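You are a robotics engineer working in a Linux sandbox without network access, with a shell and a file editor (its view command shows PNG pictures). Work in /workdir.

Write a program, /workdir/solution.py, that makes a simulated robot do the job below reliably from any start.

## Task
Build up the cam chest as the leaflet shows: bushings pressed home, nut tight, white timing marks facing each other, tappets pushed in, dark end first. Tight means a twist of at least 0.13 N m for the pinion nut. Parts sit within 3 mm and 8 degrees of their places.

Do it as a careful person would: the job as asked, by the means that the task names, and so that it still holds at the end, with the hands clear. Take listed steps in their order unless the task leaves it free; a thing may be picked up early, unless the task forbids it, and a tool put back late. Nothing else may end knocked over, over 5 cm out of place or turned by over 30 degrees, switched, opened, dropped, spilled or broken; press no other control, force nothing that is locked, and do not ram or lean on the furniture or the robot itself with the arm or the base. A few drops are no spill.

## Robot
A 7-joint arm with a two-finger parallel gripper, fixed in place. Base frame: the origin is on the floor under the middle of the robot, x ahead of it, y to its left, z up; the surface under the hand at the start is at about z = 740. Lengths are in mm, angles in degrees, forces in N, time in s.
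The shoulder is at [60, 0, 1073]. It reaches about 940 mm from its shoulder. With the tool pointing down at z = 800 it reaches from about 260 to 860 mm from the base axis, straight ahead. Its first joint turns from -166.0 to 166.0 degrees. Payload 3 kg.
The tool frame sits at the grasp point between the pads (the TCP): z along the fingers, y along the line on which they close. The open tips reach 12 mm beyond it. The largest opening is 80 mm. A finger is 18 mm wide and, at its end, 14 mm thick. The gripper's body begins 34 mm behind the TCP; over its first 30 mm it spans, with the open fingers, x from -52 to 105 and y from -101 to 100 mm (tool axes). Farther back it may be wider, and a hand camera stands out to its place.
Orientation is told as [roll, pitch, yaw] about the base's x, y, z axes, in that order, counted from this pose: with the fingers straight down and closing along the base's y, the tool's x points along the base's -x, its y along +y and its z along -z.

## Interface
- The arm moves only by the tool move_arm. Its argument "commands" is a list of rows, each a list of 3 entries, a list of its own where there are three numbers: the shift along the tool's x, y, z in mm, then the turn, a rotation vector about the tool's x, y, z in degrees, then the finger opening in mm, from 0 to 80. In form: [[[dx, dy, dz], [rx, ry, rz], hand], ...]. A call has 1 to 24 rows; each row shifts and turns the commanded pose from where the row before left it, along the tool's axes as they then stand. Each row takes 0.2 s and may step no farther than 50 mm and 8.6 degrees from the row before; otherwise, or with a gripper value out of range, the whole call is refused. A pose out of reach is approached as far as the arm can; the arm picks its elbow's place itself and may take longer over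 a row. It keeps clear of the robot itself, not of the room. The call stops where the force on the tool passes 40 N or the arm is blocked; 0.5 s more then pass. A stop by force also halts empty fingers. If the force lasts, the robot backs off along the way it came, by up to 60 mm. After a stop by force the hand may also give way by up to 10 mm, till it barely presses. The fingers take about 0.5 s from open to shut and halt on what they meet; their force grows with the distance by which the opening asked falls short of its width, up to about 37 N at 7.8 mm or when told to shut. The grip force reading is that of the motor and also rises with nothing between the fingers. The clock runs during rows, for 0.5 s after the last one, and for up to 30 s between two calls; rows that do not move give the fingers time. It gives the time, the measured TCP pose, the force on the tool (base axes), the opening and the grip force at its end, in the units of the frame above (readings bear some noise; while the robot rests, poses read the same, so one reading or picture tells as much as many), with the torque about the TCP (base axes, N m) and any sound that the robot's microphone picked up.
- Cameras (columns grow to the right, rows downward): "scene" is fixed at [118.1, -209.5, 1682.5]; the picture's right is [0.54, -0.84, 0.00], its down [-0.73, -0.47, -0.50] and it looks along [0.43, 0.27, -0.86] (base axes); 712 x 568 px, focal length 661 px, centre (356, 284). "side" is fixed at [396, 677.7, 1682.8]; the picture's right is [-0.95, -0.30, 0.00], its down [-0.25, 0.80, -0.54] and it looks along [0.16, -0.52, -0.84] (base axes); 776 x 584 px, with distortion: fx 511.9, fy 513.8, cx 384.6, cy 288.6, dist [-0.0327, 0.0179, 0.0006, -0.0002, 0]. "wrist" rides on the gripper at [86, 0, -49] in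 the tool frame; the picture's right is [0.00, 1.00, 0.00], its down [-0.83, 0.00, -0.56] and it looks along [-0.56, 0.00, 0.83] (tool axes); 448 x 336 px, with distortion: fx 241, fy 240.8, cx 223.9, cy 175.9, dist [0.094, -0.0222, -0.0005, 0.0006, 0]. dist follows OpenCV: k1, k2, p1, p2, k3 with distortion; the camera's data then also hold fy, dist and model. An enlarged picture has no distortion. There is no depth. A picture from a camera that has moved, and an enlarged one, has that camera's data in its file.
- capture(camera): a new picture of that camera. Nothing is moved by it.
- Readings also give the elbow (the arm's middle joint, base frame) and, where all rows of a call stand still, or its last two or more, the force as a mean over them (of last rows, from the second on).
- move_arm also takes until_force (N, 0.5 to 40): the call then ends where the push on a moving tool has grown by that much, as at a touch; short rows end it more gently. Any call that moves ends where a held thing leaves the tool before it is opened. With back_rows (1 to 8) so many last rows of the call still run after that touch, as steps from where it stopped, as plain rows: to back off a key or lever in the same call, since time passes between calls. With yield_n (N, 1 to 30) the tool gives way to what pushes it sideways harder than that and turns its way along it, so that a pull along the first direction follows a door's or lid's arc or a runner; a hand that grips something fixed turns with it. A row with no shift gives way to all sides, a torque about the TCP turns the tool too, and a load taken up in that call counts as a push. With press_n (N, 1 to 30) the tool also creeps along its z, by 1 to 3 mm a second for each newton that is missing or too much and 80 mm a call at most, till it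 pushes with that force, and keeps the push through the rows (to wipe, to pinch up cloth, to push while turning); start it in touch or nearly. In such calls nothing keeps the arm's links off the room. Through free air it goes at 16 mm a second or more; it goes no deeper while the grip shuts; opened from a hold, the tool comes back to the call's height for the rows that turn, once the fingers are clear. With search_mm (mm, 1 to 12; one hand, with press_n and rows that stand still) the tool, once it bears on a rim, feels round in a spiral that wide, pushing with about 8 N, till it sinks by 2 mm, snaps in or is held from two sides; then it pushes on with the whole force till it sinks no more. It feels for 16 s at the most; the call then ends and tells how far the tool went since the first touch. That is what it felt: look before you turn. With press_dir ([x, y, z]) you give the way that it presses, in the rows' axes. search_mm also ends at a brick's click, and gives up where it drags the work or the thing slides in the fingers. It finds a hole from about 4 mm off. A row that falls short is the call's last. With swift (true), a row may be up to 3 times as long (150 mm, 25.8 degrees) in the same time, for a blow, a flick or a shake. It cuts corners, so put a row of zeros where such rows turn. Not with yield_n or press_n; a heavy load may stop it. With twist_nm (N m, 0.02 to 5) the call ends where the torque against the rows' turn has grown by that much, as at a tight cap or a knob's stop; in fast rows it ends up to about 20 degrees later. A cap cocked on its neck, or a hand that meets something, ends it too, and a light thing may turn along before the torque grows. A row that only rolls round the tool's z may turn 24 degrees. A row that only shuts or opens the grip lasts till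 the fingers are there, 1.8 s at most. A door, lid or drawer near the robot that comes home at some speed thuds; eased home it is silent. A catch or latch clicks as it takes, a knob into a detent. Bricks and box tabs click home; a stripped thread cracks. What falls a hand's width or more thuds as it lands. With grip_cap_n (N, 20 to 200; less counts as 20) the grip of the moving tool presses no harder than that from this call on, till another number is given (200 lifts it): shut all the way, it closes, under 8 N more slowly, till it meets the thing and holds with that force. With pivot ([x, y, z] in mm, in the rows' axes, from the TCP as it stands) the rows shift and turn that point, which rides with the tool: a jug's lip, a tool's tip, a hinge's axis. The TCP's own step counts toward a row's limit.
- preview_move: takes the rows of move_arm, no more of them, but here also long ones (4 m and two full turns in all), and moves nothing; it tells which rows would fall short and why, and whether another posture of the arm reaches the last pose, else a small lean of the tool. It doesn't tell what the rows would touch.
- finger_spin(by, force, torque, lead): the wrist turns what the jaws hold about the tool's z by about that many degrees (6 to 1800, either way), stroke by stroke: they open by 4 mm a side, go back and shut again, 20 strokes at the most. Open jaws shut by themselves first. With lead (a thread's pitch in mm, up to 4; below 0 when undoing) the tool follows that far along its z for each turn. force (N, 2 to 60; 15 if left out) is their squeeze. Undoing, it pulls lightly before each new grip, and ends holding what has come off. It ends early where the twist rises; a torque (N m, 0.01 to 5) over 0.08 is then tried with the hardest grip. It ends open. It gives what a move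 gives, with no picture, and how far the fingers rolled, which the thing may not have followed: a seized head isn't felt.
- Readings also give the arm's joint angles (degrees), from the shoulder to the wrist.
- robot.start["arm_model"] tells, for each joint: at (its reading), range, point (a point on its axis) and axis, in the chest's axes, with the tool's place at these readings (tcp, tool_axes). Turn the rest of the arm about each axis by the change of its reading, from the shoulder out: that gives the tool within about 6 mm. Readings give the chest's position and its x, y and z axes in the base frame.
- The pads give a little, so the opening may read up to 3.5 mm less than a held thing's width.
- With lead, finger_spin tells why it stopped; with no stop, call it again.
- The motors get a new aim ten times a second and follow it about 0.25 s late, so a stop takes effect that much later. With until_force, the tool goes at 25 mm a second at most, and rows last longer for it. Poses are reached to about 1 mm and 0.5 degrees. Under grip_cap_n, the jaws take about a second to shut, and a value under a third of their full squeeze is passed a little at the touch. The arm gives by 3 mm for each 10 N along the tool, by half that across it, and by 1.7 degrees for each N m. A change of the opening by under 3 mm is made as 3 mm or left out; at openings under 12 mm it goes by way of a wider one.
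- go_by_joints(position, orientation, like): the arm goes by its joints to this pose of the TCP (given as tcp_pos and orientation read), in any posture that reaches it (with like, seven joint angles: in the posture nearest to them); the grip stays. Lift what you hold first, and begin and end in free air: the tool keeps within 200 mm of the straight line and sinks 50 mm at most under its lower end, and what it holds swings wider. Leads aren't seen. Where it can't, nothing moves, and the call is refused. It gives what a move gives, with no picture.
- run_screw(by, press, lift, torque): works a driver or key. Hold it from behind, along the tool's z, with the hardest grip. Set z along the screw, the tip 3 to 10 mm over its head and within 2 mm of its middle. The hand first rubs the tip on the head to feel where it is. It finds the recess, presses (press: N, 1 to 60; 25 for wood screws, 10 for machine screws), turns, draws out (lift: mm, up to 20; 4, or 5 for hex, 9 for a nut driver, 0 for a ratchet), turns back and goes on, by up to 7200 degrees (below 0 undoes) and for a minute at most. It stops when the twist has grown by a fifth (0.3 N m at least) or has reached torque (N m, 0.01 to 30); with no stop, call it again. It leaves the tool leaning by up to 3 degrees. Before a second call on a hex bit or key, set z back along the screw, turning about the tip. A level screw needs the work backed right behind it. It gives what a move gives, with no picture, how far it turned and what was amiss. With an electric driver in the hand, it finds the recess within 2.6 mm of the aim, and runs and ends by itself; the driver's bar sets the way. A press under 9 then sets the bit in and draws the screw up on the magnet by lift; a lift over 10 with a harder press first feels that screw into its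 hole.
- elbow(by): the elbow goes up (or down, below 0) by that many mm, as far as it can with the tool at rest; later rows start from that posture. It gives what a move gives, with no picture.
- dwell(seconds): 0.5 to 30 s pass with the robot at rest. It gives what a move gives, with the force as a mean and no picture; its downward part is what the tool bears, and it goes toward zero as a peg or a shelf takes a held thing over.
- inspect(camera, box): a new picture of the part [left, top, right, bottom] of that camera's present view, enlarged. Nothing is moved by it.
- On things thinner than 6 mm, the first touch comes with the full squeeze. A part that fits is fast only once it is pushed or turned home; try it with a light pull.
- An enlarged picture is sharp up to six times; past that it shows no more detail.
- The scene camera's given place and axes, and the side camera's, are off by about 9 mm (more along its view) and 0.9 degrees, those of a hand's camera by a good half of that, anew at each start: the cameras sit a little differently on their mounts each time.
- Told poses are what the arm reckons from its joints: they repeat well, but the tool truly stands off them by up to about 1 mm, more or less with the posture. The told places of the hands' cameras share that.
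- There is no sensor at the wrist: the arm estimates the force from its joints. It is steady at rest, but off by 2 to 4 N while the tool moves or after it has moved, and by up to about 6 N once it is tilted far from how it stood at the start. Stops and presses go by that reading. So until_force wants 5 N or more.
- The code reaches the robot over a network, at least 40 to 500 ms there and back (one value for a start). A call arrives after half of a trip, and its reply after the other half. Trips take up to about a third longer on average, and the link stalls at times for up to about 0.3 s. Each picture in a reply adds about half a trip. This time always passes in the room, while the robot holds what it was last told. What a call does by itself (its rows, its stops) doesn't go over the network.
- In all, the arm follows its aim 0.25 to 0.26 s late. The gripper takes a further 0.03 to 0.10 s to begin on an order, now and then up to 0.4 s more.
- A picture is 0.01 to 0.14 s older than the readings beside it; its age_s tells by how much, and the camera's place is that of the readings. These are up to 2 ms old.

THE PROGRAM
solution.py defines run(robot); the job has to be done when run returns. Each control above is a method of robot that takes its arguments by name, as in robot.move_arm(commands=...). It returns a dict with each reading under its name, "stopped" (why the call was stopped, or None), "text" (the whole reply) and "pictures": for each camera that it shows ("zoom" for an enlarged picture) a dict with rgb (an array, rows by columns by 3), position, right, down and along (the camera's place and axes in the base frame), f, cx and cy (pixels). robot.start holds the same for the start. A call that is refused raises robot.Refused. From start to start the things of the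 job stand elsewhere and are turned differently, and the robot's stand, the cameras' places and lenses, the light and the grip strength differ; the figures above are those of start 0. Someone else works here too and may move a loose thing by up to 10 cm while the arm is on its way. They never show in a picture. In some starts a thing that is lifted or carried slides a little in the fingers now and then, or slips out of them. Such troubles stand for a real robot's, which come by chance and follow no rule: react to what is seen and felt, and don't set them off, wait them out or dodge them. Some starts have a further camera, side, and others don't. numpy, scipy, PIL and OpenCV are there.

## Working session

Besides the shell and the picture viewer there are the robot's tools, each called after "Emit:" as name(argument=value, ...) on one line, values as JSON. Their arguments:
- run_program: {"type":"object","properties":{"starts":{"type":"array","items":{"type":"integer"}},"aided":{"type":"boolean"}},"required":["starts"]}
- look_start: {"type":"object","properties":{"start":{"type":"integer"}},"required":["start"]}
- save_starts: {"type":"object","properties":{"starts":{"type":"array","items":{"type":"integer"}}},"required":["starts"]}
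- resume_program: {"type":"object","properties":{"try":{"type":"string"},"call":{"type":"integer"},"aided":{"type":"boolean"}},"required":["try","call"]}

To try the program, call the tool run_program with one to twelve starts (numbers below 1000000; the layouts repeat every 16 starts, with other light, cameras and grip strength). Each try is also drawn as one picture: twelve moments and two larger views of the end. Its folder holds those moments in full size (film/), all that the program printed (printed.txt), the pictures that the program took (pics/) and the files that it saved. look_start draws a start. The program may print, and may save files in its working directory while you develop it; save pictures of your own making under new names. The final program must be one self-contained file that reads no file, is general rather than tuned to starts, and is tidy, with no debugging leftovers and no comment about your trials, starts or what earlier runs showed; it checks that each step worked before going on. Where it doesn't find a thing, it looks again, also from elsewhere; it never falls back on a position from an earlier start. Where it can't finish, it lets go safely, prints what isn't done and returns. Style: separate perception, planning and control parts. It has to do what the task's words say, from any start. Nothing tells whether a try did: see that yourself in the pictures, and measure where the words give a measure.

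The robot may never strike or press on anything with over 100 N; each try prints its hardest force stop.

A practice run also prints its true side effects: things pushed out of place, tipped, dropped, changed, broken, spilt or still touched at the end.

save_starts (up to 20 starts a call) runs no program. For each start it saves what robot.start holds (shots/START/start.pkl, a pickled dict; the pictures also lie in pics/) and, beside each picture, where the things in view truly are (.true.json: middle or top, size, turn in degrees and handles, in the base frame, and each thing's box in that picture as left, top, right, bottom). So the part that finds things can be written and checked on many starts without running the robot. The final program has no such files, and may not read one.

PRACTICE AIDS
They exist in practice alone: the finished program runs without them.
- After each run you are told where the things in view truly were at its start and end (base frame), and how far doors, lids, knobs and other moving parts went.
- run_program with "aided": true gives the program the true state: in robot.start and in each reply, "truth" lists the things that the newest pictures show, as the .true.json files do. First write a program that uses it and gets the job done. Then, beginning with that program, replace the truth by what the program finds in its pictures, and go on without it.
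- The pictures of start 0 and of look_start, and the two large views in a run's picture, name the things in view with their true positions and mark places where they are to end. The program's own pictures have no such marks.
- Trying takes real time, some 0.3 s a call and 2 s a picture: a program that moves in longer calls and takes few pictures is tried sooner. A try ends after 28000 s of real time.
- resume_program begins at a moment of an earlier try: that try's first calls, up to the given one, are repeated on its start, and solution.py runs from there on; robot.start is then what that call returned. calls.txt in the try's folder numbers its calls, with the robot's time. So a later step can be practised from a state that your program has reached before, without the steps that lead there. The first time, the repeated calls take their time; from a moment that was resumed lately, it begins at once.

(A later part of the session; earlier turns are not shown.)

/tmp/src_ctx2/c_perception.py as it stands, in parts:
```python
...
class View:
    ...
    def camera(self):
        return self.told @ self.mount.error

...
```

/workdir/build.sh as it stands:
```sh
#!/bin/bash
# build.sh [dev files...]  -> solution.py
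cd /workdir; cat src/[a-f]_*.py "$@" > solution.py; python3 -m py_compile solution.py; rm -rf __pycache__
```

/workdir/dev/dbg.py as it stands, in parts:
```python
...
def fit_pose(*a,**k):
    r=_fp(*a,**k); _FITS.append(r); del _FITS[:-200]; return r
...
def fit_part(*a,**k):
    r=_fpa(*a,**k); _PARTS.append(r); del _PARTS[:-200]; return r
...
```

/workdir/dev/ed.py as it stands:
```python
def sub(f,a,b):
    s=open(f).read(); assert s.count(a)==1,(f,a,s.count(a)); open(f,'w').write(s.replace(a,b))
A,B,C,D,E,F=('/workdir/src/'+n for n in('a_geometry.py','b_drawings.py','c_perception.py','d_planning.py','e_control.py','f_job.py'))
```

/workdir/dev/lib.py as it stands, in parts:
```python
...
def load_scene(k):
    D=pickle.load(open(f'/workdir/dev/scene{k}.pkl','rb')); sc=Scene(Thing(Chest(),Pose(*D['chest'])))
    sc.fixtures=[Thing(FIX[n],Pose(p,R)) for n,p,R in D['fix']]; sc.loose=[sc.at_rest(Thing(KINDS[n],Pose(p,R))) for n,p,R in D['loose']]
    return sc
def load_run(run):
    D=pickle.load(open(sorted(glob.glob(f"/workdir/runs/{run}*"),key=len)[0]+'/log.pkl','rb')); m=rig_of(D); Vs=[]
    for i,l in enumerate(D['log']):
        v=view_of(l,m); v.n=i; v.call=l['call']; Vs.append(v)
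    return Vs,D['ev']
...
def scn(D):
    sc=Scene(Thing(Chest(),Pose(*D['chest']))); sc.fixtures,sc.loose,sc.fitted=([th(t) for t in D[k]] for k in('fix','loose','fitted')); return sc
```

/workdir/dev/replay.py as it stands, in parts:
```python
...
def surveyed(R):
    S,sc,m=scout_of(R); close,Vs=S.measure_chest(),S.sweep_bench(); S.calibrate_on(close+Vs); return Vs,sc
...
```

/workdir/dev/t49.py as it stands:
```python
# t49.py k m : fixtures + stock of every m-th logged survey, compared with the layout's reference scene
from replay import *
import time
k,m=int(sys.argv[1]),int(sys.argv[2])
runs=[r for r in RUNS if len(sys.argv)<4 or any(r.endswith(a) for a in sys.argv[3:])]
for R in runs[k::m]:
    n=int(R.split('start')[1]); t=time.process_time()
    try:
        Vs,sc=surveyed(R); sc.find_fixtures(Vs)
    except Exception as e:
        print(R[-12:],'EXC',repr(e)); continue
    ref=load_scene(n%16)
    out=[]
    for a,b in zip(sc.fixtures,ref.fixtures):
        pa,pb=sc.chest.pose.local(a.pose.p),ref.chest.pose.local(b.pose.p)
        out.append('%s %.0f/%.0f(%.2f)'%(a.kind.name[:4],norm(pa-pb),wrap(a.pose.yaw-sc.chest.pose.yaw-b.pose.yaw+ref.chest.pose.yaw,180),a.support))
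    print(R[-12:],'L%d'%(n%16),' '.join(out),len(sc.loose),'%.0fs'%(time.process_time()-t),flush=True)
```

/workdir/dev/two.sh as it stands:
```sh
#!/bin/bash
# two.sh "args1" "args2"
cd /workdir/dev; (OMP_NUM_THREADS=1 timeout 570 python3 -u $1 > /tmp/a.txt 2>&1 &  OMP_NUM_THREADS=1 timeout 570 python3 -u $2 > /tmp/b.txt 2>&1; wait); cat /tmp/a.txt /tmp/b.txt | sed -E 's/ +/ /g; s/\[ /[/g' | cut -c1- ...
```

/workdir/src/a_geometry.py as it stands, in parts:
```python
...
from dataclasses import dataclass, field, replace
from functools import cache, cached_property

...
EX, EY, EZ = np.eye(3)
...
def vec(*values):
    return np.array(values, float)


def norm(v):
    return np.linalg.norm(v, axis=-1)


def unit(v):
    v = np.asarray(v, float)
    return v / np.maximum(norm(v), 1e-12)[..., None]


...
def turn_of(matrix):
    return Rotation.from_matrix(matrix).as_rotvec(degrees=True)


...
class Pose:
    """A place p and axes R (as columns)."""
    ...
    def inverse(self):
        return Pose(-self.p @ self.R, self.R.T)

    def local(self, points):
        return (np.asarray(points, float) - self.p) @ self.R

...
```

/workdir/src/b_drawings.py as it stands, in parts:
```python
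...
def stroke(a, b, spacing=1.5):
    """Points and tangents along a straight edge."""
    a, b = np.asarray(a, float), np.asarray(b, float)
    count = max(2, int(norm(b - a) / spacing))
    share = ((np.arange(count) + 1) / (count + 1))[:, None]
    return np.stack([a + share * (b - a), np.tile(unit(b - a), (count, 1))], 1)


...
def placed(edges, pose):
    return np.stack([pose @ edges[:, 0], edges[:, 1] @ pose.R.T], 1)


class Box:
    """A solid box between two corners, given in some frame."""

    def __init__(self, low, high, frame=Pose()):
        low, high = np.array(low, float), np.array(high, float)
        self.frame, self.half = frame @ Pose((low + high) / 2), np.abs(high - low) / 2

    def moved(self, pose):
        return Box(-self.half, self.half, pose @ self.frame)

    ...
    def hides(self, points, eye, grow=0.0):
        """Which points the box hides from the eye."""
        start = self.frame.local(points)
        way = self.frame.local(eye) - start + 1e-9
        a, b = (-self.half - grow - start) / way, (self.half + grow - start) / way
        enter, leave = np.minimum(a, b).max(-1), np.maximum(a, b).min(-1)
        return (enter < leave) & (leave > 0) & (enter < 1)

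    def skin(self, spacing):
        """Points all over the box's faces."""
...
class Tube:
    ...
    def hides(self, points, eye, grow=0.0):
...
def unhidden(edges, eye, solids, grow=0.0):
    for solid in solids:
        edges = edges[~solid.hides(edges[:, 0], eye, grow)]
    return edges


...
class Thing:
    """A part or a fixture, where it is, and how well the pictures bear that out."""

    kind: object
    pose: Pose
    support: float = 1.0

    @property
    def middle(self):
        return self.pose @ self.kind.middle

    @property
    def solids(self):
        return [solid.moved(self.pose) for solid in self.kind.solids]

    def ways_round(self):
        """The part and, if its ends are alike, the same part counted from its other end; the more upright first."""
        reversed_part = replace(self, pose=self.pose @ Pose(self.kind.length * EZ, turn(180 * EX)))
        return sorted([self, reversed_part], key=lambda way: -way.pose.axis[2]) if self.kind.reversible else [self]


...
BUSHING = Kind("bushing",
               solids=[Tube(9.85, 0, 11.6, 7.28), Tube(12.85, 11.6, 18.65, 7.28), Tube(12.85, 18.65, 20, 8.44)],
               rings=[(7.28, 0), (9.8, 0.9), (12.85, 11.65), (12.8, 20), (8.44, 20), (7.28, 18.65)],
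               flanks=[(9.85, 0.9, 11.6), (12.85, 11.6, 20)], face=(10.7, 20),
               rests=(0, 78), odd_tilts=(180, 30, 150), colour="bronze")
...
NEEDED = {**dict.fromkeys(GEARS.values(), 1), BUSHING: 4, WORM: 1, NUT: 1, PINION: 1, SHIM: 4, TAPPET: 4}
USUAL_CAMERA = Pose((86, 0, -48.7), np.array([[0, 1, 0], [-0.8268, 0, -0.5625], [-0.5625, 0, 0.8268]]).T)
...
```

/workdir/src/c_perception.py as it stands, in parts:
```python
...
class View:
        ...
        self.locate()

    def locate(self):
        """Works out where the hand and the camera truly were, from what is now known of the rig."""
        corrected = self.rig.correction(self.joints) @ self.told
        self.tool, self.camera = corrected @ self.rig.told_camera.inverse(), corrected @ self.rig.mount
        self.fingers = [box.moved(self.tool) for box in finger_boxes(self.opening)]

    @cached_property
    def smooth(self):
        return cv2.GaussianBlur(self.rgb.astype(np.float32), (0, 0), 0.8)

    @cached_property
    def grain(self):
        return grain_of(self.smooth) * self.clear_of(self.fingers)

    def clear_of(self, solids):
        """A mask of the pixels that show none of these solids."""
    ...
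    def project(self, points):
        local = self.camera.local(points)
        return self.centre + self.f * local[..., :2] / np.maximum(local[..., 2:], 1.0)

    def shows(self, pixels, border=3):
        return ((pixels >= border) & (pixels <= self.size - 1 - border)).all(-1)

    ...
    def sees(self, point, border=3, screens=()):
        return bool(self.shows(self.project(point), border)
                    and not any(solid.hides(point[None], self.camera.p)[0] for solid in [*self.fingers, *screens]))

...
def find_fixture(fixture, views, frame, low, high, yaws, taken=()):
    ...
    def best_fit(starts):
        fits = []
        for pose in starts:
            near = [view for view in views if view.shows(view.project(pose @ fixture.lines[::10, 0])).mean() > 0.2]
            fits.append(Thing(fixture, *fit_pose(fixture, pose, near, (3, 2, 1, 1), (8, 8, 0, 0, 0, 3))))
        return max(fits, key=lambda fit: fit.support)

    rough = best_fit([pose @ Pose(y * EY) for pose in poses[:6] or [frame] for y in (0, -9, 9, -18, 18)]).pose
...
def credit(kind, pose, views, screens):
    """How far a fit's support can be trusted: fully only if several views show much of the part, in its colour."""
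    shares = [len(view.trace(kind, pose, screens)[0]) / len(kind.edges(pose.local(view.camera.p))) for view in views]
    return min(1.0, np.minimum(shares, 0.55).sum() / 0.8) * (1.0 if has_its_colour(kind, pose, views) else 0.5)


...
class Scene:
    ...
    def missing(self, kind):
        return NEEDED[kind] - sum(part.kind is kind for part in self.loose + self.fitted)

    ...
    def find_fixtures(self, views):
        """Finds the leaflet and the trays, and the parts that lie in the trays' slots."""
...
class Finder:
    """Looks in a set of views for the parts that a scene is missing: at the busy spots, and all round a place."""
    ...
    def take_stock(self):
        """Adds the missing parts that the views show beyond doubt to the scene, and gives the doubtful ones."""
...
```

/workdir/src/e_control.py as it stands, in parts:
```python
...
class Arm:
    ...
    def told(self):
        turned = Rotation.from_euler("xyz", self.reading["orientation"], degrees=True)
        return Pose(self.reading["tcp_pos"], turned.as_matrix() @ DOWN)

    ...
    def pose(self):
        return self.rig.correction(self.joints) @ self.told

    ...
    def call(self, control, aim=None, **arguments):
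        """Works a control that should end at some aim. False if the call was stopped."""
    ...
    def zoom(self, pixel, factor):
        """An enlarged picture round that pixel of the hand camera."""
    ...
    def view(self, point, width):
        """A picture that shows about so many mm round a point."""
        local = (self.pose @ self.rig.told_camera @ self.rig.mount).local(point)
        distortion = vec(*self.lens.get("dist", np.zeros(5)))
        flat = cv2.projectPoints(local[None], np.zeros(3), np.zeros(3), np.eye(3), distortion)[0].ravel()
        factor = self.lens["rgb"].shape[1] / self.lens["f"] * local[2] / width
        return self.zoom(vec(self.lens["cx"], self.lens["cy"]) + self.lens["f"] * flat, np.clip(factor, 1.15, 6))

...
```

```bash
cd /workdir; cat /tmp/f1.txt | cut -c1-170; ps -eo pid,etime,time,rss,stat,cmd --sort=-time | head -8 | cut -c1-150; free -m; df -h /workdir /tmp | cat; du -sh runs; uptime; ls -la --time-style=full-iso runs/024_start93 runs/024_start106 | cut -c1-140; cat runs/024_start93/printed.txt 2>/dev/null | tail -5; tail -2 runs/024_start93/calls.txt
```

```text
/013_start11 L11 leaf 0/-0(0.90) tapp 0/-0(0.56) shim 0/-0(0.76) gear 0/0(0.70) bush 0/-0(0.65) worm 0/-0(0.57) 8 56s
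s/013_start2 L2 leaf 0/0(0.75) tapp 0/0(0.55) shim 0/0(0.78) gear 0/0(0.78) bush 0/0(0.68) worm 0/0(0.56) 8 53s
s/013_start9 L9 leaf 0/-0(0.67) tapp 0/0(0.60) shim 0/0(0.76) gear 0/-0(0.83) bush 0/-0(0.57) worm 0/0(0.55) 8 69s
/014_start13 L13 leaf 0/-0(0.77) tapp 0/-0(0.49) shim 0/-0(0.65) gear 0/-0(0.65) bush 0/0(0.49) worm 0/-0(0.48) 8 95s
s/014_start4 L4 leaf 0/0(0.71) tapp 0/-0(0.55) shim 0/0(0.70) gear 0/0(0.75) bush 0/0(0.56) worm 0/-0(0.54) 8 60s
s/014_start8 L8 leaf 0/0(0.62) tapp 0/0(0.52) shim 0/0(0.65) gear 0/0(0.56) bush 0/0(0.50) worm 0/0(0.49) 8 64s
  PID     ELAPSED     TIME   RSS STAT CMD
    1    23:36:52 00:06:00 14984 S<Ll /process_api --firecracker-init --addr 0.0.0.0:2024 --max-ws-buffer-size 32768 --block-local-connections --log-v
   51    23:36:52 00:00:30     0 S    [kswapd0]
  449    23:36:48 00:00:11  1164 Sl   line_io_tools/binary_backend --uid 1000 --gid 1000 --startup-timeout 60 --env {"AWS_CA_BUNDLE": "/etc/ssl/certs/
   15    23:36:52 00:00:11     0 I    [rcu_preempt]
   41    23:36:52 00:00:05     0 S    [kcompactd0]
               total        used        free      shared  buff/cache   available
Mem:            3984         632        3192          13         415        3352
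Swap:              0           0           0
Filesystem      Size  Used Avail Use% Mounted on
/dev/vda        252G   11G   71G  14% /
/dev/vda        252G   11G   71G  14% /
9.0G	runs
 12:19:42 up 23:36,  0 users,  load average: 3.84, 20.78, 17.51
runs/024_start106:
total 140
drwxr-xr-x   4 agent agent   4096 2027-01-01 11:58:13.446789077 +0000 .
drwxr-xr-x 107 agent agent   4096 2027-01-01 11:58:25.410789515 +0000 ..
drwxr-xr-x   2 agent agent   4096 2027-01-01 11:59:18.954791472 +0000 .link
-rw-r--r--   1 agent agent   2708 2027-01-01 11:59:28.754791830 +0000 out.txt
drwxr-xr-x   2 agent agent   4096 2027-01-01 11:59:18.945676975 +0000 pics
-rw-r--r--   1 agent agent      0 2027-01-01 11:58:12.026611244 +0000 printed.txt
-rw-r--r--   1 agent agent 121148 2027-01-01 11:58:11.647650336 +0000 solution.py

runs/024_start93:
total 140
drwxr-xr-x   4 agent agent   4096 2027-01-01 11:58:22.942789424 +0000 .
drwxr-xr-x 107 agent agent   4096 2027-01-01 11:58:25.410789515 +0000 ..
drwxr-xr-x   2 agent agent   4096 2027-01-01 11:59:23.326791631 +0000 .link
-rw-r--r--   1 agent agent   2679 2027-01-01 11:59:37.886792163 +0000 out.txt
drwxr-xr-x   2 agent agent   4096 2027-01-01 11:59:23.316918175 +0000 pics
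-rw-r--r--   1 agent agent      0 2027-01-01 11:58:22.143728991 +0000 printed.txt
-rw-r--r--   1 agent agent 121148 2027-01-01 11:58:21.817141590 +0000 solution.pytail: cannot open 'runs/024_start93/calls.txt' for reading: No such file or directory
```

```bash
cd /workdir && pkill -f t49.py
cat > dev/prof.py <<'EOF'
from replay import *
import cProfile,pstats,resource
R=sys.argv[1]
t=time.process_time(); Vs,sc=surveyed(R); print('cal',time.process_time()-t)
def go(name,fn):
    p=cProfile.Profile(); t=time.process_time(); p.runcall(fn); print(name,time.process_time()-t,resource.getrusage(0).ru_maxrss//1000)
    s=pstats.Stats(p); rows=sorted(s.stats.items(),key=lambda r:-r[1][3])[:24]
    for (f,l,n),(cc,nc,tt,ct,_) in rows: print('  %-22s %7d own %.1f cum %.1f'%(n[:22],nc,tt,ct))
go('fix',lambda:sc.find_fixtures(Vs))
go('stock',lambda:Finder(sc,Vs).take_stock())
EOF
cd dev && OMP_NUM_THREADS=1 timeout 500 python3 prof.py /workdir/runs/021_start93
```

```text
cal 3.817364379
fix 61.858713273000006 260
  <lambda>                     1 own 0.0 cum 61.4
  find_fixtures                1 own 0.0 cum 61.4
  find_fixture                 6 own 0.2 cum 60.5
  fit_pose                   414 own 0.3 cum 45.9
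  best_fit                    18 own 0.0 cum 45.7
  misfit                   19288 own 0.5 cum 44.9
  trace                    19288 own 0.7 cum 23.5
  nearest_edges            19208 own 6.9 cum 20.0
  <method 'reduce' of 'n  862402 own 16.4 cum 16.4
  unhidden                 43668 own 1.3 cum 15.4
  hides                   118751 own 3.5 cum 12.3
  norm                    312706 own 0.3 cum 9.9
  edges                    18652 own 0.1 cum 9.8
  norm                    312706 own 1.7 cum 9.6
  <genexpr>                42396 own 0.1 cum 9.5
  edges                    24380 own 0.5 cum 9.2
  <matchTemplate>            386 own 7.3 cum 7.3
  hides                    36968 own 1.6 cum 4.7
  grain_map                    8 own 0.1 cum 4.6
  sample                   57624 own 0.1 cum 4.6
  <remap>                  57624 own 4.3 cum 4.3
  <method 'max' of 'nump  215209 own 0.1 cum 4.2
  _amax                   215209 own 0.1 cum 4.1
  <method 'min' of 'nump  156133 own 0.1 cum 4.0
stock 134.564292302 315
  <lambda>                     1 own 0.0 cum 135.1
  take_stock                   1 own 0.0 cum 132.1
  candidates                  16 own 0.1 cum 131.9
  trace                    73738 own 2.0 cum 80.0
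  hunch_at                  4712 own 0.6 cum 63.6
  make_out                   176 own 0.0 cum 58.1
  unhidden                149686 own 3.9 cum 51.1
  edges                    74712 own 2.5 cum 45.1
  hides                   446463 own 15.0 cum 45.1
  fit_part                   248 own 0.0 cum 44.9
  fit_pose                   496 own 0.4 cum 39.5
  <method 'reduce' of 'n 5406313 own 31.6 cum 31.6
  misfit                   16764 own 0.3 cum 30.3
  hides                   612374 own 10.5 cum 25.2
  norm                   1545480 own 1.3 cum 17.6
  norm                   1545480 own 5.7 cum 16.1
  <method 'max' of 'nump 1571259 own 0.7 cum 10.4
  agreement                83144 own 5.6 cum 10.3
  nearest_edges            16764 own 3.8 cum 10.2
  stroke                  242124 own 2.7 cum 10.2
  _amax                  1571259 own 0.4 cum 9.7
  <method 'min' of 'nump 1059731 own 0.5 cum 9.3
  spin_by_marks               81 own 0.1 cum 9.2
  _amin                  1059731 own 0.3 cum 8.9
```

```bash
cd /workdir && cp -r src dev/bak/src_ctx10b && cat > dev/t50.py <<'EOF'
# t50.py RUN.. : whole survey replay, timing and result
from replay import *
import resource
for a in sys.argv[1:]:
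    R='/workdir/runs/'+a; t0=time.process_time(); Vs,sc=surveyed(R); t1=time.process_time(); sc.find_fixtures(Vs); t2=time.process_time(); d=Finder(sc,Vs).take_stock(); t3=time.process_time()
    print(a,'%.0f %.0f %.0f s'%(t1-t0,t2-t1,t3-t2),resource.getrusage(0).ru_maxrss//1000,'MB',len(sc.loose),'missing',[k.name for k in NEEDED if sc.missing(k)],'sum %.3f %.4f'%(sum(p.pose.p.sum() for p in sc.loose+sc.fixtures),sum(p.support for p in sc.loose+sc.fixtures)),[(p.kind.name,round(p.support,2)) for p in d if sc.missing(p.kind)][:2],flush=True)
EOF
dev/two.sh "t50.py 021_start93" "t50.py 021_start88 021_start94"
```

```text
021_start93 4 57 112 s 315 MB 17 missing ['bushing', 'worm'] sum 29461.662 12.9201 [('bushing', 0.4), ('bushing', 0.4)]
021_start88 4 60 42 s 312 MB 19 missing [] sum 32045.173 16.1729 []
021_start94 4 57 91 s 395 MB 18 missing ['bushing'] sum 32460.870 12.4682 [('bushing', 0.41), ('bushing', 0.4)]
```

```bash
cd /workdir && cat > dev/a.py <<'EOF'
from replay import *
for n in (93,94):
    Vs,sc=surveyed('/workdir/runs/021_start%d'%n); L,ev=load_run('021_start%d'%n); m=Vs[0].rig
    print(len(Vs),sc.chest.pose.p,sc.chest.pose.yaw,m.mount.p,m.offsets,m.told_camera.p,turn_of(USUAL_CAMERA.R.T@m.told_camera.R)); m=L[0].rig; print(m.mount.p,m.offsets,ev[0]['views'][0],len(ev[0]['views']))
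    k=ev[0]['views'][0]
    for v,l in list(zip(Vs,L[k:]))[::8]: print(norm(v.told.p-l.told.p).round(2),norm(v.camera.p-l.camera.p).round(2),(v.joints-l.joints).round(),np.abs(v.rgb.astype(int)-l.rgb).mean(),v.f-l.f)
EOF
cd dev && OMP_NUM_THREADS=1 timeout 500 python3 a.py | tr -s ' '
```

```text
56 [579.98 -30.91 739.37] -0.10834946668708137 [-0.06 9.23 -6.76] [-0. 0.03 0.02 0.02 -0.07 -0.07 0.05] [ 77.59 5.68 -44.94] [-0.62 -1.52 4.56]
[-0. 9.18 -6.8 ] [-0. 0.01 0.01 0.02 -0.07 -0.06 0. ] 19 56
0.0 0.15 [-8. 0. 8. 0. 1. -0. -1.] 0.0 0.0
0.0 0.17 [ 2. -0. -2. 0. 1. -1. -1.] 0.0 0.0
0.0 0.21 [-1. -0. 1. 0. -1. -0. 0.] 0.0 0.0
0.0 0.18 [-1. 0. 1. -0. -0. -0. 0.] 0.0 0.0
0.0 0.19 [-0. 0. 0. -0. -0. 0. 0.] 0.0 0.0
0.0 0.22 [-1. -0. 1. 0. -1. -0. 0.] 0.0 0.0
0.0 0.18 [ 2. -0. -2. 0. 0. -0. -0.] 0.0 0.0
56 [579.52 69.86 740.09] -0.06547425516259849 [ 0.44 -1.83 3.45] [-0. -0.02 -0.02 0.03 -0.07 0.01 -0.01] [ 86.14 0.21 -48.58] [-0.02 -0.01 0.02]
[ 0.44 -1.83 3.44] [ 0. 0.01 -0.03 0.02 -0.07 0. -0.01] 19 56
0.0 0.19 [-8. -0. 7. 0. -1. -0. 0.] 0.0 0.0
0.0 0.24 [ 3. -0. -3. 0. 2. 0. -2.] 0.0 0.0
0.0 0.21 [-0. 0. 1. -0. -0. 0. 0.] 0.0 0.0
0.0 0.17 [ 0. 0. -0. -0. -0. 0. 0.] 0.0 0.0
0.0 0.15 [-3. -0. 3. 0. -0. -0. 0.] 0.0 0.0
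0.0 0.21 [ 0. 0. -1. -0. -0. 0. -0.] 0.0 0.0
0.0 0.21 [ 0. -0. -0. 0. -1. -0. 0.] 0.0 0.0
```

```bash
cd /workdir && echo 'Rig.note_camera=lambda *a: None' >> dev/replay.py && cat > dev/e.py <<'EOF'
from ed import *
sub(A,'''    return np.linalg.norm(v, axis=-1)
''','''    return np.sqrt(np.einsum("...i,...i", v, v))
''')
sub(B,'''        start = self.frame.local(points)
        way = self.frame.local(eye) - start + 1e-9
        a, b = (-self.half - grow - start) / way, (self.half + grow - start) / way
        enter, leave = np.minimum(a, b).max(-1), np.maximum(a, b).min(-1)
''','''        start, way = sight_lines(self.frame, points, eye)
        half = self.half[:, None] + grow
        a, b = (-half - start) / way, (half - start) / way
        enter, leave = np.minimum(a, b).max(0), np.maximum(a, b).min(0)
''')
sub(B,'''        start = self.frame.local(points)
        way = self.frame.local(eye) - start + 1e-9
        ends = np.clip((vec(self.low - grow, self.high + grow) - start[:, 2:]) / way[:, 2:], 0, 1)
        enter, leave = ends.min(1), ends.max(1)
        nearest = np.clip(-(start * way)[:, :2].sum(1) / (way * way)[:, :2].sum(1), enter, leave)
        radii = norm(start[:, :2] + np.stack([nearest, enter, leave])[..., None] * way[:, :2])
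''','''        (x, y, z), (dx, dy, dz) = sight_lines(self.frame, points, eye)
        a, b = (self.low - grow - z) / dz, (self.high + grow - z) / dz
        enter, leave = np.maximum(np.minimum(a, b), 0), np.minimum(np.maximum(a, b), 1)
        nearest = np.minimum(np.maximum(-(x * dx + y * dy) / (dx * dx + dy * dy), enter), leave)
        shares = np.array([nearest, enter, leave])
        radii = np.sqrt((x + shares * dx) ** 2 + (y + shares * dy) ** 2)
''')
sub(B,'''class Box:
''','''def sight_lines(frame, points, eye):
    """The points and the ways from them to the eye in some frame, as two arrays (3, n)."""
    start = frame.R.T @ (points - frame.p).T
    return start, frame.local(eye)[:, None] + 1e-9 - start


class Box:
''')
sub(B,'''    for solid in solids:
        edges = edges[~solid.hides(edges[:, 0], eye, grow)]
    return edges
''','''    hidden = np.zeros(len(edges), bool)
    for solid in solids:
        hidden |= solid.hides(edges[:, 0], eye, grow)
    return edges[~hidden]
''')
sub(B,'''    return np.stack([a + share * (b - a), np.tile(unit(b - a), (count, 1))], 1)
''','''    return np.array([a, unit(b - a)]) + share[:, None] * (b - a, (0, 0, 0))
''')
sub(B,'''    return np.stack([pose @ edges[:, 0], edges[:, 1] @ pose.R.T], 1)
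''','''    return (edges.reshape(-1, 3) @ pose.R.T).reshape(-1, 2, 3) + (pose.p, (0, 0, 0))
''')
EOF
cd dev && python3 e.py && grep -n "\.hides(" ../src/*.py | cut -c1-170 && ./two.sh "t50.py 021_start88 021_start94" "prof.py /workdir/runs/021_start88"
```

```text
../src/b_drawings.py:124:        hidden |= solid.hides(edges[:, 0], eye, grow)
../src/c_perception.py:71:        hidden = np.any([solid.hides(points, self.camera.p, 1) for solid in solids], 0).reshape(coarse.shape[:2])
../src/c_perception.py:95:                    and not any(solid.hides(point[None], self.camera.p)[0] for solid in [*self.fingers, *screens]))
../src/c_perception.py:163:    before = [[solid for solid in screens if solid.hides(middle[None], view.camera.p, size)[0]] for view in views]
../src/c_perception.py:372:        hidden = np.any([solid.hides(pose @ spots, eye) for solid in solids], 0)
../src/c_perception.py:640:            self.spots[view] = pixels[~solid.hides(view.onto_level(pixels, self.scene.bench), view.camera.p, 7)]
../src/d_planning.py:193:                    if not any(solid.hides(place[None], station @ USUAL_CAMERA.p)[0] for solid in screens)]
021_start88 3 40 23 s 312 MB 19 missing [] sum 32044.657 16.1786 []
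021_start94 3 43 64 s 394 MB 18 missing ['bushing'] sum 32460.849 12.4765 [('bushing', 0.4), ('bushing', 0.4)]
cal 3.4189918589999997
fix 44.359387237 261
 <lambda> 1 own 0.0 cum 44.6
 find_fixtures 1 own 0.0 cum 44.6
 find_fixture 6 own 0.2 cum 43.8
 fit_pose 414 own 0.3 cum 31.3
 best_fit 18 own 0.0 cum 31.2
 misfit 18128 own 0.4 cum 30.3
 nearest_edges 18122 own 7.2 cum 16.1
 trace 18128 own 0.7 cum 12.9
 <matchTemplate> 386 own 7.3 cum 7.3
 unhidden 43492 own 0.6 cum 6.4
 edges 17372 own 0.1 cum 5.9
 <genexpr> 41980 own 0.0 cum 5.7
 edges 25364 own 0.5 cum 5.5
 sample 54366 own 0.1 cum 5.0
 <remap> 54366 own 4.7 cum 4.7
 hides 111842 own 1.8 cum 4.3
 norm 283166 own 0.9 cum 4.2
 einsum 283166 own 0.1 cum 3.2
 <built-in method numpy 283166 own 3.0 cum 3.0
 grain_map 8 own 0.1 cum 2.6
 sight_lines 150646 own 2.0 cum 2.3
 <built-in method built 8040 own 0.0 cum 2.2
 <genexpr> 30060 own 0.0 cum 2.2
 hides 38804 own 1.3 cum 1.9
stock 25.041776973000005 311
 <lambda> 1 own 0.0 cum 25.2
 take_stock 1 own 0.0 cum 24.2
 candidates 8 own 0.0 cum 24.1
 make_out 80 own 0.0 cum 17.1
 fit_part 104 own 0.0 cum 13.7
 fit_pose 208 own 0.2 cum 12.3
 trace 13525 own 0.4 cum 9.8
 misfit 7620 own 0.1 cum 9.7
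 hides 167263 own 4.8 cum 7.0
 unhidden 28348 own 0.4 cum 5.8
 hides 166792 own 1.9 cum 4.2
 nearest_edges 7620 own 1.8 cum 3.8
 edges 14011 own 0.2 cum 3.7
 sight_lines 334055 own 2.6 cum 3.2
 hunch_at 1726 own 0.1 cum 3.2
 spin_by_marks 69 own 0.1 cum 2.7
 sweep 320 own 0.0 cum 2.5
 edges 3650 own 0.9 cum 2.0
 credit 80 own 0.0 cum 1.8
 sees 21204 own 0.0 cum 1.7
 norm 162133 own 0.4 cum 1.4
 <built-in method built 6236 own 0.0 cum 1.4
 <genexpr> 63943 own 0.1 cum 1.4
 <built-in method built 60031 own 0.0 cum 1.3
```

```bash
cd /workdir && cat > dev/e.py <<'EOF'
from ed import *
sub(A,'from functools import cache, cached_property','from functools import cache, cached_property, lru_cache')
sub(C,'''    @cached_property
    def smooth(self):''','''    @property
    @lru_cache(16)
    def smooth(self):''')
sub(C,'''        fits = []
        for pose in starts:
            near = [view for view in views if view.shows(view.project(pose @ fixture.lines[::10, 0])).mean() > 0.2]
            fits.append(Thing(fixture, *fit_pose(fixture, pose, near, (3, 2, 1, 1), (8, 8, 0, 0, 0, 3))))
''','''        fits = []
        for pose in starts:
            shares = {view: view.shows(view.project(pose @ fixture.lines[::10, 0])).mean() for view in views}
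            near = [view for view in sorted(views, key=shares.get)[-7:] if shares[view] > 0.2]
            fits.append(Thing(fixture, *fit_pose(fixture, pose, near, (3, 2, 1, 1), (8, 8, 0, 0, 0, 3))))
''')
EOF
cd dev && python3 e.py && cat > a.py <<'EOF'
from replay import *
import resource,tracemalloc
R='/workdir/runs/021_start94'; Vs,sc=surveyed(R); sc.find_fixtures(Vs); print(resource.getrusage(0).ru_maxrss//1000)
old=Finder.candidates
def c(s,k,t):
    t0=time.process_time(); r=old(s,k,t); print(k.name,t,'%.0fs'%(time.process_time()-t0),resource.getrusage(0).ru_maxrss//1000,[(*sc.chest.pose.local(p.middle).round().astype(int).tolist(),round(p.support,2)) for p in r[:5]]); return r
Finder.candidates=c
Finder(sc,Vs).take_stock()
EOF
./two.sh "t50.py 021_start88 021_start93" a.py; grep -m3 "stock" ../runs/021_start94/out.txt | cut -c1-500
```

```text
021_start88 4 33 25 s 241 MB 19 missing [] sum 32044.811 16.1444 []
021_start93 4 31 82 s 276 MB 17 missing ['bushing', 'worm'] sum 29458.471 13.2874 [('bushing', 0.4), ('bushing', 0.4)]
190
yellow cam gear 0 3s 220 [(-147, 313, 36, 0.56), (46, -185, 69, 0.05), (51, -293, 59, 0.05), (48, -259, 64, 0.05), (46, -186, 69, 0.05)]
red cam gear 0 2s 223 [(115, 197, 30, 0.15), (114, 202, 29, 0.13), (114, 202, 29, 0.13), (-45, 112, 87, 0.06), (117, 212, 32, 0.05)]
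green cam gear 0 1s 227 [(-121, 9, 36, 0.53), (122, -549, 34, 0.1), (232, -405, 29, 0.06), (-69, -33, 111, 0.05), (-26, -73, 111, 0.04)]
blue cam gear 0 1s 228 [(-130, -125, 30, 0.12), (-130, -114, 30, 0.06), (-4, -79, 82, 0.04), (10, -118, 109, 0.04), (-46, -114, 89, 0.04)]
bushing 0 4s 240 [(-135, 77, 10, 0.6), (3, 454, 10, 0.44), (3, 454, 10, 0.43), (3, 454, 10, 0.43), (-57, 467, 10, 0.42)]
worm 0 2s 240 [(144, 44, 15, 0.61), (-40, 294, 7, 0.29), (39, 204, 7, 0.28), (-39, 206, 7, 0.28), (144, 313, 6, 0.2)]
nut 0 3s 240 [(265, -239, 5, 0.56), (-61, 139, 17, 0.27), (-61, 140, 17, 0.27), (-65, -139, 17, 0.24), (143, 315, 15, 0.13)]
pinion 0 8s 240 [(253, -289, 4, 0.52), (-131, -119, 12, 0.16), (-127, -123, 19, 0.15), (-133, -107, 9, 0.15), (-60, 142, 20, 0.14)]
red cam gear 60 2s 240 [(114, 186, 23, 0.48), (114, 186, 23, 0.48), (114, 186, 23, 0.48), (-33, 106, 101, 0.05), (-37, 72, 91, 0.05)]
blue cam gear 60 1s 240 [(-114, -121, 23, 0.51), (-47, -65, 112, 0.05), (-14, -106, 115, 0.05), (-17, -99, 96, 0.04), (5, -80, 85, 0.04)]
bushing 78 13s 241 [(139, -495, 15, 0.22), (140, -495, 15, 0.22), (39, -188, 10, 0.21), (-66, 139, 5, 0.19), (145, 310, 22, 0.18)]
bushing 180 4s 241 [(143, 315, 11, 0.4), (143, 315, 11, 0.4), (146, 314, 7, 0.27), (-62, 142, 16, 0.24), (-61, -139, 14, 0.21)]
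bushing 30 9s 241 [(143, 315, 11, 0.4), (143, 314, 11, 0.39), (145, 311, 12, 0.34), (36, -189, 6, 0.13), (45, -327, 10, 0.12)]
bushing 150 8s 241 [(144, 314, 10, 0.35), (144, 314, 10, 0.35), (145, 311, 12, 0.32), (144, 318, 14, 0.3), (37, -189, 12, 0.28)]
  stock [19] 56 r0 92s yell(-147,312,36 t0 0.56) gree(-120,9,36 t0 0.53) bush(-134,77,10 t0 0.60) bush(2,454,9 t0 0.43) bush(-57,466,9 t0 0.42) worm(143,43,15 t0 0.61) nut(264,-239,5 t0 0.56) pini(253,-288,5 t0 0.52) red (114,186,24 t59 0.48) blue(-113,-121,24 t59 0.51) | doubt bush(143,314,11 t1 0.41) bush(143,314,10 t1 0.41) bush(143,314,10 t1 0.40) bush(143,314,11 t1 0.40)
    #97 97s survey/take_stock/look_round/travel  [675.78 357.31 909.02] e [-0.1  0.5  0.1] F [2.3, -0.6, -0.5] op 80.0 0.2  
    #99 100s survey/take_stock/look_round/travel  [695.34 431.42 908.81] e [-0.4 -0.1 -0.1] F [1.7, -1.2, -1.6] op 80.0 0.0  
```

```bash
cd /workdir/dev && sed -i 's/021_start94/021_start93/' a.py && OMP_NUM_THREADS=1 timeout 500 python3 a.py | grep -v gear; grep -m1 "stock" ../runs/021_start93/out.txt | cut -c1-500
```

```text
192
bushing 0 4s 245 [(210, 152, 10, 0.62), (18, 475, 10, 0.58), (-69, 455, 10, 0.57), (-164, 201, 10, 0.4), (-164, 201, 10, 0.4)]
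worm 0 3s 245 [(38, 294, 7, 0.31), (38, 294, 7, 0.31), (-60, 138, 10, 0.25), (-190, -295, 15, 0.24), (-190, -295, 15, 0.24)]
nut 0 3s 247 [(202, -364, 5, 0.66), (-61, -139, 16, 0.35), (-61, -139, 16, 0.34), (-61, -139, 17, 0.34), (40, 205, 14, 0.13)]
pinion 0 8s 247 [(132, -93, 5, 0.54), (-88, -58, 3, 0.16), (104, 137, 15, 0.15), (-162, 203, 16, 0.14), (-92, -25, 29, 0.14)]
bushing 78 13s 247 [(-65, -47, 18, 0.2), (98, -510, 58, 0.2), (-165, 206, 17, 0.18), (-165, 206, 18, 0.17), (-189, -291, 15, 0.17)]
worm 90 6s 247 [(103, -515, 60, 0.19), (48, -206, 16, 0.14), (117, -477, 11, 0.13), (117, -477, 11, 0.13), (53, -162, 61, 0.12)]
bushing 180 4s 247 [(-164, 201, 10, 0.39), (-164, 200, 10, 0.39), (-164, 200, 10, 0.39), (-61, -139, 13, 0.23), (-61, -139, 13, 0.23)]
worm 22 6s 247 [(-193, -293, 16, 0.27), (-190, -289, 14, 0.23), (-193, -301, 15, 0.18), (-193, -301, 15, 0.17), (-187, -293, 18, 0.13)]
bushing 30 8s 247 [(-164, 200, 10, 0.4), (-164, 200, 10, 0.39), (-190, -291, 20, 0.18), (-167, 201, 17, 0.18), (36, -207, 9, 0.15)]
worm 68 10s 247 [(-163, 210, 18, 0.19), (-20, -225, 50, 0.16), (211, -372, 8, 0.14), (39, -307, 15, 0.13), (-174, 200, 14, 0.11)]
bushing 150 8s 247 [(-164, 200, 10, 0.39), (-165, 201, 10, 0.32), (-190, -294, 21, 0.22), (-190, -294, 22, 0.22), (-164, 198, 12, 0.2)]
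  stock [19] 56 r0 43s yell(191,274,36 t0 0.64) red (-140,115,36 t0 0.59) gree(-161,446,36 t0 0.58) bush(210,152,10 t0 0.62) bush(-163,200,10 t0 0.62) bush(18,474,10 t0 0.59) bush(-69,454,10 t0 0.57) worm(-190,-294,15 t0 0.58) nut(202,-363,5 t0 0.62) pini(131,-93,4 t0 0.55) blue(-100,-35,24 t59 0.52) | doubt
```

```bash
cd /workdir/dev && cat > a.py <<'EOF'
from replay import *
Vs,sc=surveyed('/workdir/runs/021_start93'); L,ev=load_run('021_start93'); L=L[19:75]
print([int(norm(v.told.p-l.told.p)) for v,l in zip(Vs,L)][::4],[round(norm(v.camera.p-l.camera.p),1) for v,l in zip(Vs,L)][::4],Vs[0].rig.white,L[0].rig.white)
P=sc.chest.pose@Pose((-163.5,200.5,0))
for W in (Vs,L):
    near=[v for v in W if v.sees(P@BUSHING.middle,5)]; print([W.index(v) for v in near],fit_part(BUSHING,P,near).support,credit(BUSHING,P,near,[]))
sc.find_fixtures(Vs); S=scn(ev[0]['scene'])
for a,b in zip(sc.fixtures,S.fixtures): print(a.kind.name,a.pose.p,round(a.pose.yaw),round(a.support,2),b.pose.p,round(b.pose.yaw),round(b.support,2))
EOF
OMP_NUM_THREADS=1 timeout 500 python3 a.py | sed 's/np.float64//g'
```

```text
[0, 0, 0, 0, 0, 0, 0, 0, 0, 0, 0, 0, 0, 436] [(0.2), (0.2), (0.2), (0.3), (0.2), (0.2), (0.2), (0.2), (0.2), (0.2), (0.2), (0.3), (0.2), (425.7)] [1.   0.89 0.77] [1.   0.89 0.77]
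[5, 16, 20, 26, 30, 53] 0.3973899364277024 1.0
[5, 16, 20, 26, 30] 0.6152780544519566 1.0
leaflet [ 762.44 -139.37  739.37] 2 0.83 [ 762.58 -139.35  739.53] 2 0.84
tappet tray [ 542.33 -310.21  739.37] 0 0.45 [ 542.38 -310.16  739.53] 0 0.53
shim tray [ 615.41 -306.12  739.37] 0 0.68 [ 615.44 -306.06  739.53] 180 0.71
gear tray [580.27 218.71 739.37] 180 0.7 [580.23 218.9  739.53] 180 0.68
bushing tray [595.55 348.53 739.37] 90 0.54 [595.43 348.61 739.53] 90 0.53
worm tray [ 679.06 -306.5   739.37] 0 0.53 [ 679.1  -306.31  739.53] 0 0.54
```

```bash
cd /workdir; cd dev; (OMP_NUM_THREADS=1 timeout 2400 python3 -u t49.py 0 2 > /tmp/f0.txt 2>&1 & OMP_NUM_THREADS=1 timeout 2400 python3 -u t49.py 1 2 > /tmp/f1.txt 2>&1; wait); cat /tmp/f0.txt /tmp/f1.txt | grep -v "leaf [01]/.*tapp [01]/.*shim [01]/.*gear [01]/.*bush [01]/.*worm [01]/.* 8 " | cut -c1-150; wc -l /tmp/f?.txt
```

```text
Still running in the background as job /tmp/bash_jobs.1000/ac8083ded4ce (pid 16574).
```

```bash
cat /tmp/bash_jobs.1000/ac8083ded4ce/stdout; pgrep -f t49
```

```text
/016_start56 L8 leaf 0/0(0.67) tapp 0/0(0.59) shim 46/-0(0.63) gear 0/0(0.60) bush 0/0(0.57) worm 0/0(0.56) 7 35s
/016_start57 L9 leaf 6/0(0.34) tapp 0/0(0.59) shim 0/0(0.57) gear 0/-0(0.82) bush 0/0(0.53) worm 0/0(0.41) 8 36s
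  38 /tmp/f0.txt
  37 /tmp/f1.txt
  75 total
```

```bash
cd /workdir/dev && cat > a.py <<'EOF'
from replay import *
n,k=int(sys.argv[1]),int(sys.argv[2])
Vs,sc=surveyed('/workdir/runs/016_start%d'%n); ref=load_scene(n%16); f=ref.fixtures[k]; P=sc.chest.pose@ref.chest.pose.inverse()@f.pose
print(len(glob.glob('/workdir/runs/016_start%d/pics/*zoom.json'%n)),[os.path.basename(x)[:4] for x in sorted(glob.glob('/workdir/runs/016_start%d/pics/*zoom.json'%n))][50:80:3])
for y in (0,46,-46):
    pose=P@Pose(y*EY); shares={v:v.shows(v.project(pose@f.kind.lines[::10,0])).mean() for v in Vs}
    for m in (7,10,99):
        near=[v for v in sorted(Vs,key=shares.get)[-m:] if shares[v]>.2]; p,s=fit_pose(f.kind,pose,near,(3,2,1,1),(8,8,0,0,0,3)); print(y,len(near),P.local(p.p).round(1),round(s,2),[Vs.index(v) for v in near] if y==0 else '')
for s in f.kind.slots:
    near=[v for v in Vs if v.sees((P@s).p)]; print([Vs.index(v) for v in near],fit_part(f.kind.load,P@s,near,freedom=(3,3,2,3,3,3)).support)
EOF
./two.sh "a.py 56 2" "a.py 57 0"
```

```text
459 ['074_', '079_', '083_', '088_', '091_', '096_', '1007', '1012', '1027', '1031']
0 7 [-0. -0.1 0. ] 0.54 [29, 50, 43, 52, 33, 39, 45]
0 10 [0. -0. 0.] 0.58 [35, 51, 3, 29, 50, 43, 52, 33, 39, 45]
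0 10 [0. -0. 0.] 0.58 [35, 51, 3, 29, 50, 43, 52, 33, 39, 45]
46 7 [0. 45.9 0. ] 0.39 
46 10 [0. 45.9 0. ] 0.48 
46 11 [0. 45.9 0. ] 0.48 
-46 7 [-0. -46. 0.] 0.63 
-46 10 [-0. -46. -0.] 0.53 
-46 12 [-0. -46. -0.] 0.51 
[3, 33, 35, 39, 50] 0.6565583362173473
[3, 29, 33, 35, 39, 43, 45, 50, 51, 52] 0.5134599583897488
[3, 29, 33, 39, 43, 45, 50, 51, 52] 0.48290940191048043
[33, 39, 43, 45, 51, 52] 0.315810275392867
337 ['073_', '078_', '082_', '086_', '089_', '094_', '098_', '1005', '1012', '1032']
0 6 [-0.4 0.2 -0. ] 0.32 [2, 10, 48, 55, 0, 6]
0 6 [-0.4 0.2 -0. ] 0.32 [2, 10, 48, 55, 0, 6]
0 6 [-0.4 0.2 -0. ] 0.32 [2, 10, 48, 55, 0, 6]
46 7 [-0.3 46.3 -0. ] 0.09 
46 7 [-0.3 46.3 -0. ] 0.09 
46 7 [-0.3 46.3 -0. ] 0.09 
-46 6 [-0.4 -45.3 -0. ] 0.14 
-46 6 [-0.4 -45.3 -0. ] 0.14 
-46 6 [-0.4 -45.3 -0. ] 0.14 
```

```bash
cd /workdir && cat > dev/e.py <<'EOF'
from ed import *
sub(C,'''            shares = {view: view.shows(view.project(pose @ fixture.lines[::10, 0])).mean() for view in views}
            near = [view for view in sorted(views, key=shares.get)[-7:] if shares[view] > 0.2]
''','''            near = [view for view in views if view.shows(view.project(pose @ fixture.lines[::10, 0])).mean() > 0.2]
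''')
EOF
cd dev && python3 e.py && ./two.sh "t50.py 021_start88" "t17.py 3" 200 | tail -8; cd .. && ./build.sh dev/dbg.py
```

```text
021_start88 4 42 24 s 241 MB 19 missing [] sum 32044.657 16.1786 []
L 3 moves 20 cpu 18
```

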